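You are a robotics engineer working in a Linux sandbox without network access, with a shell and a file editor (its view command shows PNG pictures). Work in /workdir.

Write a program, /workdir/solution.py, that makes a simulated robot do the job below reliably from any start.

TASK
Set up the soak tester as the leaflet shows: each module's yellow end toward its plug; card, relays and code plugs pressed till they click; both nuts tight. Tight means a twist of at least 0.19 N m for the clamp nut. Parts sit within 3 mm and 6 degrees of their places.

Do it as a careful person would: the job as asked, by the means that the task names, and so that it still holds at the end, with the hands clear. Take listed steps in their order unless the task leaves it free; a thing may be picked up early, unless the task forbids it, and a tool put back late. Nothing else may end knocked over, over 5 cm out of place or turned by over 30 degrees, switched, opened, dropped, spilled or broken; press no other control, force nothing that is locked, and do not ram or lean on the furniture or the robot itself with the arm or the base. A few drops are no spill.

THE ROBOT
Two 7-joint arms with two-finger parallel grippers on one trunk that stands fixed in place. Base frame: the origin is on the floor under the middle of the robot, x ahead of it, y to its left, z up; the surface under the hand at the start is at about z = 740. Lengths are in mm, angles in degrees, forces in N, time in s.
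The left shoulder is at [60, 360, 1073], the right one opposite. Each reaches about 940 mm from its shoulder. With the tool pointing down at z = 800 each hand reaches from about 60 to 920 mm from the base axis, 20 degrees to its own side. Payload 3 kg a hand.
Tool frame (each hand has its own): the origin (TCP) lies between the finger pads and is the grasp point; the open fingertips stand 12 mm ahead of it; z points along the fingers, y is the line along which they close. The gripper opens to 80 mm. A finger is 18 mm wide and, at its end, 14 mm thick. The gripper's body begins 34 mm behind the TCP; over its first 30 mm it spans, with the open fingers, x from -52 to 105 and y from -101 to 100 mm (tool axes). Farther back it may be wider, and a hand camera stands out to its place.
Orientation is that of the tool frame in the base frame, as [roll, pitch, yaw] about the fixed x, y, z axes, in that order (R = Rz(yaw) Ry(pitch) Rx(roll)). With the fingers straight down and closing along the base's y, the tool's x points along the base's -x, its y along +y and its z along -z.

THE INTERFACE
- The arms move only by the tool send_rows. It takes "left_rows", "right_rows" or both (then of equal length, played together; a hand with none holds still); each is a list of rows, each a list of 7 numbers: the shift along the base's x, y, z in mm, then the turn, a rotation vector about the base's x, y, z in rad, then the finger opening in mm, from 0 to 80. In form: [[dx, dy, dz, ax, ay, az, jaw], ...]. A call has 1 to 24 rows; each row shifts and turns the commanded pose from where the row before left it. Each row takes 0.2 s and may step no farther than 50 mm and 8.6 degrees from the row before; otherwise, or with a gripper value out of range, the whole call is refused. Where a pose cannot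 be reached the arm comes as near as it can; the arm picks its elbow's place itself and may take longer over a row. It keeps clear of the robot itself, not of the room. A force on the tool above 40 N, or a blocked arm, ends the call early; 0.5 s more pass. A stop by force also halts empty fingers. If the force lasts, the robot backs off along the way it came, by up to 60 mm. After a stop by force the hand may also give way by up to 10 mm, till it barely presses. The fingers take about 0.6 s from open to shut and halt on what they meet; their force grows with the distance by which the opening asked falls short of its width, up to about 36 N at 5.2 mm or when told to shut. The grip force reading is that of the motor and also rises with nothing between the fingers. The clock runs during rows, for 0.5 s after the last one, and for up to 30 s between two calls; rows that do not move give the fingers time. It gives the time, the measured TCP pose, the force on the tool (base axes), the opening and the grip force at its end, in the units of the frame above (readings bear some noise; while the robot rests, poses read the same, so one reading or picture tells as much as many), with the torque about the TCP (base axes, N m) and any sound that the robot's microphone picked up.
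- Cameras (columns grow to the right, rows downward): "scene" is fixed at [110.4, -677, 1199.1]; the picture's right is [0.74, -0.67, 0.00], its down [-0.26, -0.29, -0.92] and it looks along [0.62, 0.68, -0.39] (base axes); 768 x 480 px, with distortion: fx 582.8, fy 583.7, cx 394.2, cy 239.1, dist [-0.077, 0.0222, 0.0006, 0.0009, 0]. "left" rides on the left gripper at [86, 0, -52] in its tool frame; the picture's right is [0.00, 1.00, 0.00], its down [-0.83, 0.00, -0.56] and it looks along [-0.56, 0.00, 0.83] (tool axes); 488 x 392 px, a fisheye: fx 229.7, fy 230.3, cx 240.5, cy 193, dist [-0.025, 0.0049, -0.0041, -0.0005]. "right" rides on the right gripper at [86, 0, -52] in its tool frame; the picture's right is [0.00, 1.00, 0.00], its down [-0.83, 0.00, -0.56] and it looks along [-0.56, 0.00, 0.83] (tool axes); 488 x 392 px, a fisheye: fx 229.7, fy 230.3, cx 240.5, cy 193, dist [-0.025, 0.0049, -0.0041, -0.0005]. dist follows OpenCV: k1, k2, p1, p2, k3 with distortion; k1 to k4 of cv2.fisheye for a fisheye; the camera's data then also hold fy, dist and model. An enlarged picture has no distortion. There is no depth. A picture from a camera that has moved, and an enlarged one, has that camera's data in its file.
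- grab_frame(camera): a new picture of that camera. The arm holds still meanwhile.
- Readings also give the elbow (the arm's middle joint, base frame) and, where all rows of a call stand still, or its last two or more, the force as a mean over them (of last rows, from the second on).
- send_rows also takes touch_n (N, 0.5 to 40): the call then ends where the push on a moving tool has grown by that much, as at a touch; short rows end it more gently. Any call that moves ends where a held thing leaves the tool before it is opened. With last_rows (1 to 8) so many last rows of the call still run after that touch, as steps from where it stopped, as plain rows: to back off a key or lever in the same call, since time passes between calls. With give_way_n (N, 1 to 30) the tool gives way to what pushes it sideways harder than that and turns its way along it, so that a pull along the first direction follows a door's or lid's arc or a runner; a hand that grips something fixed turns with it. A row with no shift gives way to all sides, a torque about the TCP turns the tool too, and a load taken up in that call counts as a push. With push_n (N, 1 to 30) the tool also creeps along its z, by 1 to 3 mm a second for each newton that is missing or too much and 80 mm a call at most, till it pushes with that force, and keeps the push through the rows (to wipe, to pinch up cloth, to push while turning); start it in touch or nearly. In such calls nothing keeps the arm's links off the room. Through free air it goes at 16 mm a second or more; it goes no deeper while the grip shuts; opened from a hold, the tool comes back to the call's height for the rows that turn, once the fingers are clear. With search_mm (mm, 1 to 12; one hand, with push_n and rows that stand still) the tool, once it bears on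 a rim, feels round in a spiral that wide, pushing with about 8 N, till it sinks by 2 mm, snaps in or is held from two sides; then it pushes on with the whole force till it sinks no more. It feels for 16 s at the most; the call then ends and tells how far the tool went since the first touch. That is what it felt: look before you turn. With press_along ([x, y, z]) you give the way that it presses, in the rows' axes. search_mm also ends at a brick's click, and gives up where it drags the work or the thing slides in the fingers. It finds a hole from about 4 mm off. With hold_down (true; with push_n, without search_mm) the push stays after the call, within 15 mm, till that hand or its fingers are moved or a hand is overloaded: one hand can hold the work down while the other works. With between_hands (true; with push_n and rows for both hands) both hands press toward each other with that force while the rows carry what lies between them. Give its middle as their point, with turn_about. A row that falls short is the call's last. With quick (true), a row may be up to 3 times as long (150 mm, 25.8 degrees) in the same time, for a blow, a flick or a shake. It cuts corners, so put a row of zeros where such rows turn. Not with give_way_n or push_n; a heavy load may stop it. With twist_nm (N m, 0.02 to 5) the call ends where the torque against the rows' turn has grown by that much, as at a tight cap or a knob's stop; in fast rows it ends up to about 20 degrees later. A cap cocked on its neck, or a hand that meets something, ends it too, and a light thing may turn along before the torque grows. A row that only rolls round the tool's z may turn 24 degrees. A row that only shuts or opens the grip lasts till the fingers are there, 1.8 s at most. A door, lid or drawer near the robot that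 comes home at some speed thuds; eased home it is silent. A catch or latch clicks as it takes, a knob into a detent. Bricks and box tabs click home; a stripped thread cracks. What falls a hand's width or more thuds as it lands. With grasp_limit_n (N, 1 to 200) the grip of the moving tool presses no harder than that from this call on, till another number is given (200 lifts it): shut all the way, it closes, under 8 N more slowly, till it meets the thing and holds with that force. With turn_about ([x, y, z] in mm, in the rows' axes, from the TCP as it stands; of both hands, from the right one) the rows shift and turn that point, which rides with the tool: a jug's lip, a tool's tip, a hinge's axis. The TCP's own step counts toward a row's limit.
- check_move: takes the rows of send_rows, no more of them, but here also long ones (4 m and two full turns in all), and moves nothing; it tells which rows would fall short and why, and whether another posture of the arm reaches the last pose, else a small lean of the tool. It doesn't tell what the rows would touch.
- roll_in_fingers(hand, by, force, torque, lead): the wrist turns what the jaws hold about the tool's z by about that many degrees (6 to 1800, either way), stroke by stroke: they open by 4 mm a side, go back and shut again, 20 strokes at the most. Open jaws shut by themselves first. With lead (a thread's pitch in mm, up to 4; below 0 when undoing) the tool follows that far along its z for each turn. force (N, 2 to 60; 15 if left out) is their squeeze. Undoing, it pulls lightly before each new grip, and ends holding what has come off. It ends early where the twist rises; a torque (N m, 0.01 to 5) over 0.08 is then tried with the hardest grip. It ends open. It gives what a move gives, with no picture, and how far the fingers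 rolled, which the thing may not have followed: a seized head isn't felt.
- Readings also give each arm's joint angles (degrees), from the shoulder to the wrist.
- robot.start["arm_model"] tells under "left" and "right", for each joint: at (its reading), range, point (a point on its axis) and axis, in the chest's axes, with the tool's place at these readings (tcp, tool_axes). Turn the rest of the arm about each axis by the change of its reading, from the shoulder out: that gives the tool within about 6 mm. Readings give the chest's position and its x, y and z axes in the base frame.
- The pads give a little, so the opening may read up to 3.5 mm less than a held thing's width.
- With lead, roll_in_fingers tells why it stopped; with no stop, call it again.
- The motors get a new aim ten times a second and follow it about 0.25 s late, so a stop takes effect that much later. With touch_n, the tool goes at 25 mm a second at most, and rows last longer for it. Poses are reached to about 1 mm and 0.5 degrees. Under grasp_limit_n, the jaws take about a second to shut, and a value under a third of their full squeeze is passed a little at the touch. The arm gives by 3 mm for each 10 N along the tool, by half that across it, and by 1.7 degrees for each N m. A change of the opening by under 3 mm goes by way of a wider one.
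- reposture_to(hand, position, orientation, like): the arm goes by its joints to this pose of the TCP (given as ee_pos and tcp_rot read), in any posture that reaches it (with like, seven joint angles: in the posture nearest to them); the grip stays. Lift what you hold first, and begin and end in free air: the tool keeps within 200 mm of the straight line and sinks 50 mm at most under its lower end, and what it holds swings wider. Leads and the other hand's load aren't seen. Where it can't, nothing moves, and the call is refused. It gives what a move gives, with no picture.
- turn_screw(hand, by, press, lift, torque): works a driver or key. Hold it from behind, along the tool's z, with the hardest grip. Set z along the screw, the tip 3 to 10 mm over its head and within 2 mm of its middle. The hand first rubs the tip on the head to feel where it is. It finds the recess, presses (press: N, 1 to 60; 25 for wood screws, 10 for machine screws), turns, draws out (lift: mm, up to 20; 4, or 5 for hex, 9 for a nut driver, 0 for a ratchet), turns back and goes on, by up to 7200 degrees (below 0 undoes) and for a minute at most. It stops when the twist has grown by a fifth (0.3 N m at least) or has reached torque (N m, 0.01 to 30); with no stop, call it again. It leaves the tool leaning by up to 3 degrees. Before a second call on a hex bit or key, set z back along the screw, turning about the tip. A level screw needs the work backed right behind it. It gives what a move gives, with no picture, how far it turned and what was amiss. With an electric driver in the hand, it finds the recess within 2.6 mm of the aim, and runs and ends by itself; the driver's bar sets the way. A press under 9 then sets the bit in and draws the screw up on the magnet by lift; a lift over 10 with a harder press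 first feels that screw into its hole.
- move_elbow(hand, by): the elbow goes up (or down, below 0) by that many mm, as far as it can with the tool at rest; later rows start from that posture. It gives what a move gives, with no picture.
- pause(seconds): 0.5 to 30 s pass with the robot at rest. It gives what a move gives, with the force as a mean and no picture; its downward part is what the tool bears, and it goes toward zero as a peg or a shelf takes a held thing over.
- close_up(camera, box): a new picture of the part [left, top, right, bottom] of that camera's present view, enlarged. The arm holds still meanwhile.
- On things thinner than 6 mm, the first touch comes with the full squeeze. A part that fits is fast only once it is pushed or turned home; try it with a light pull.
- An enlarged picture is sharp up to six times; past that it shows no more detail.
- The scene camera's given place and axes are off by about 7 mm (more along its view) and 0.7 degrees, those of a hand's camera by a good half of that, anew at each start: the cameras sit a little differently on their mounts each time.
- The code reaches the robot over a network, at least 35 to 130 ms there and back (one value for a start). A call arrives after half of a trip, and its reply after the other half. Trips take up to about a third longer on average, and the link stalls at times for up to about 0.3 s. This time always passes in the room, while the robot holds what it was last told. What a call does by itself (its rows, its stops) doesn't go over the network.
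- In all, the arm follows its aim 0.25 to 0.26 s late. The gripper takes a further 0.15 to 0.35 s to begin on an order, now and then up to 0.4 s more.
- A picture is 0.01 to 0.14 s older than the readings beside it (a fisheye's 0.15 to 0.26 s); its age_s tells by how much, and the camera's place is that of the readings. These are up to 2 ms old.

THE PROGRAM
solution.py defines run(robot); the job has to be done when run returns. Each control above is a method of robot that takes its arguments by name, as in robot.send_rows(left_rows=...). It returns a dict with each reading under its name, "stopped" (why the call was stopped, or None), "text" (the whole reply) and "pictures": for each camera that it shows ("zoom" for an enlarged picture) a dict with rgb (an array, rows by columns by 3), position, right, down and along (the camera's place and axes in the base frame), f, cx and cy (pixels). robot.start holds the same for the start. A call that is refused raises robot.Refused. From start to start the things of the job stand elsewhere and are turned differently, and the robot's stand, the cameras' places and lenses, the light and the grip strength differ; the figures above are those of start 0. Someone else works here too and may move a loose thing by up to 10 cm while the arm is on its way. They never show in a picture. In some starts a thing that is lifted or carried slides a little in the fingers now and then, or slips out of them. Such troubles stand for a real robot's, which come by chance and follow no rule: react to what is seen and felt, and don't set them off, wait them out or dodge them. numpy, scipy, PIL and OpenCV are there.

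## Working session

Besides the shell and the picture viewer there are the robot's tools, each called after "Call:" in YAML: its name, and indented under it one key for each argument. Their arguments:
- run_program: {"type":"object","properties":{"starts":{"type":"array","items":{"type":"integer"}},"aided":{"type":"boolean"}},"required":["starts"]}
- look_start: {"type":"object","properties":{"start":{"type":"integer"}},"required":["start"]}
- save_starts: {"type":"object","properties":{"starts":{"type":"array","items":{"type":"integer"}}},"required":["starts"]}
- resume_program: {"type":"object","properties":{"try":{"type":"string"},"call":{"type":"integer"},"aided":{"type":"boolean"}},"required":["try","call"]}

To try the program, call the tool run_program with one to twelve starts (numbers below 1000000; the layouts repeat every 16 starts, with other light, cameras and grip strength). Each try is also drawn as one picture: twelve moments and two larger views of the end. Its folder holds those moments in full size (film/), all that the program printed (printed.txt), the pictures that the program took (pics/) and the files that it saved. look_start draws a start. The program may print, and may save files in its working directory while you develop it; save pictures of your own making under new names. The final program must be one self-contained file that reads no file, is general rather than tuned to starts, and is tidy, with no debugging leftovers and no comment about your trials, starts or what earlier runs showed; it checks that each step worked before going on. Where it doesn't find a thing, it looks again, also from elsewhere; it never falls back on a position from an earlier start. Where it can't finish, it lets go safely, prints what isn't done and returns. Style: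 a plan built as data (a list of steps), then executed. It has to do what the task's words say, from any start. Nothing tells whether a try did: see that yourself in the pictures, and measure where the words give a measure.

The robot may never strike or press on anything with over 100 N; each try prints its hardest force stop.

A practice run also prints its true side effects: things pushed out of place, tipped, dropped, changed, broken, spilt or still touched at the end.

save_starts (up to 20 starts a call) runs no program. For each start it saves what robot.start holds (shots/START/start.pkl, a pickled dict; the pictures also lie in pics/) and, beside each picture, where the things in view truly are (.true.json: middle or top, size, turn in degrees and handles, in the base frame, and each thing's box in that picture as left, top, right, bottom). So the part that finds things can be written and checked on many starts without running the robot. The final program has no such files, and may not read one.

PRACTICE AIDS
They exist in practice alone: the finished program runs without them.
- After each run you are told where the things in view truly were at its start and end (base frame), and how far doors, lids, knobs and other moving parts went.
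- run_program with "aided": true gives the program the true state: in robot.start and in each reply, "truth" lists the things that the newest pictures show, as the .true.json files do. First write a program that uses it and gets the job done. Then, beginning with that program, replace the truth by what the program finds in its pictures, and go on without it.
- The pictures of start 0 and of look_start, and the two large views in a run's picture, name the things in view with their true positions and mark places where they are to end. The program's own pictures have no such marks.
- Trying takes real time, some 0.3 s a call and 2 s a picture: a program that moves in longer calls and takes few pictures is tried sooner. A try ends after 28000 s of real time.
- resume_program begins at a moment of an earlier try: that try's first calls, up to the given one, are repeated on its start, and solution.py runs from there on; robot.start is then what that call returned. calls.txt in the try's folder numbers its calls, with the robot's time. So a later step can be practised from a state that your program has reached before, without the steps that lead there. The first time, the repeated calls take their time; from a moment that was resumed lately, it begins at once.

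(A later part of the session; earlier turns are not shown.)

View /tmp/a.png

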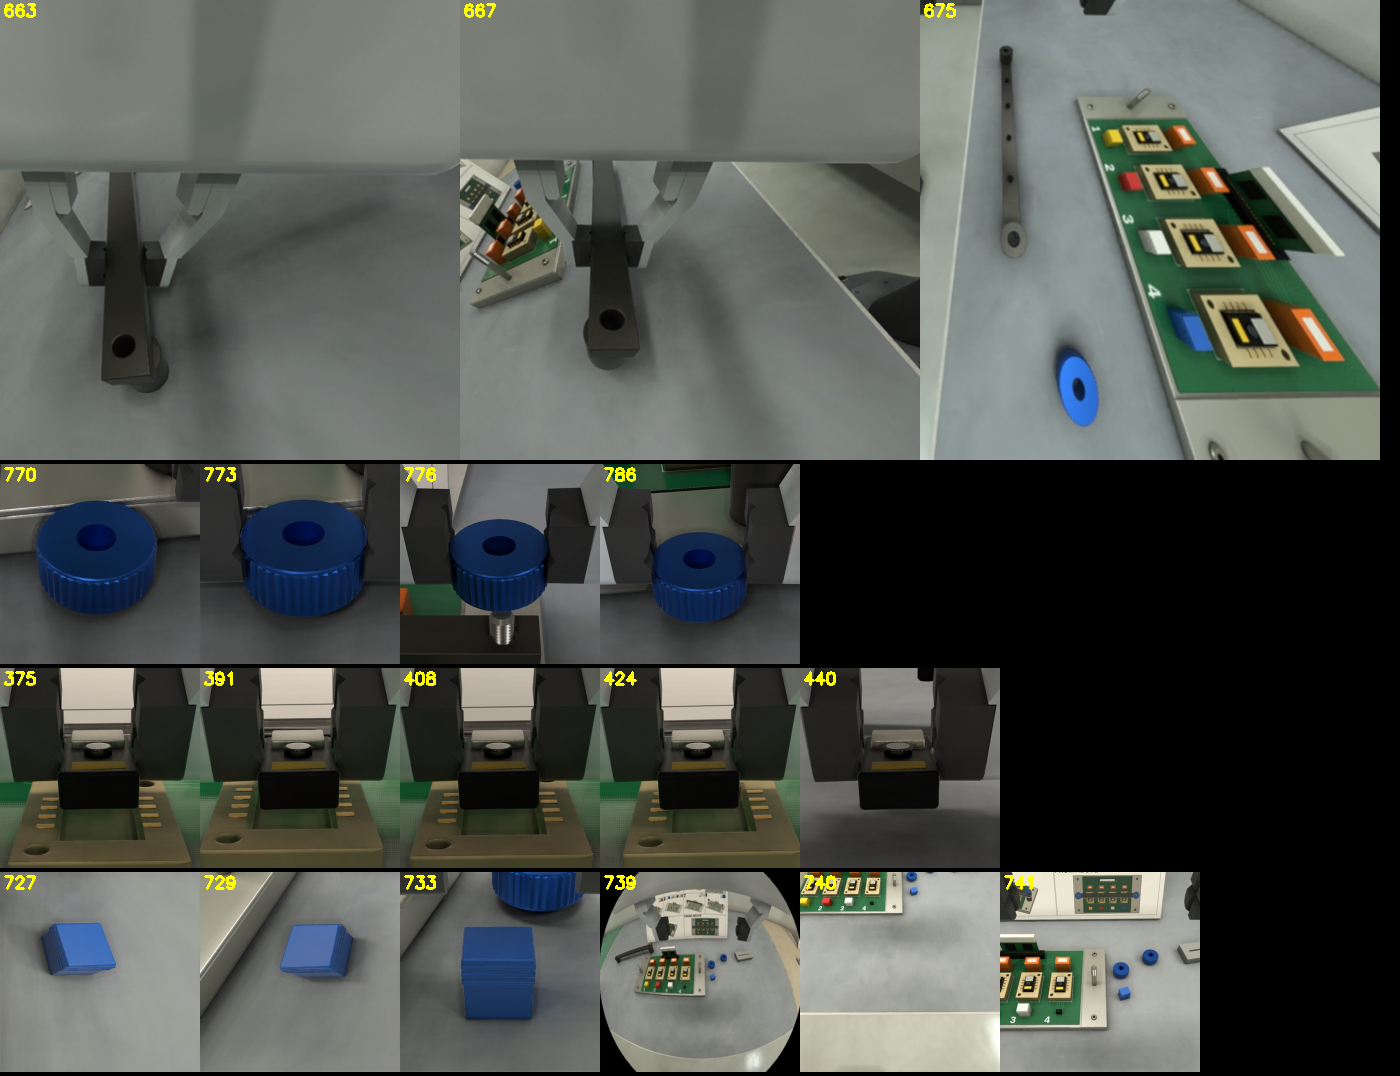

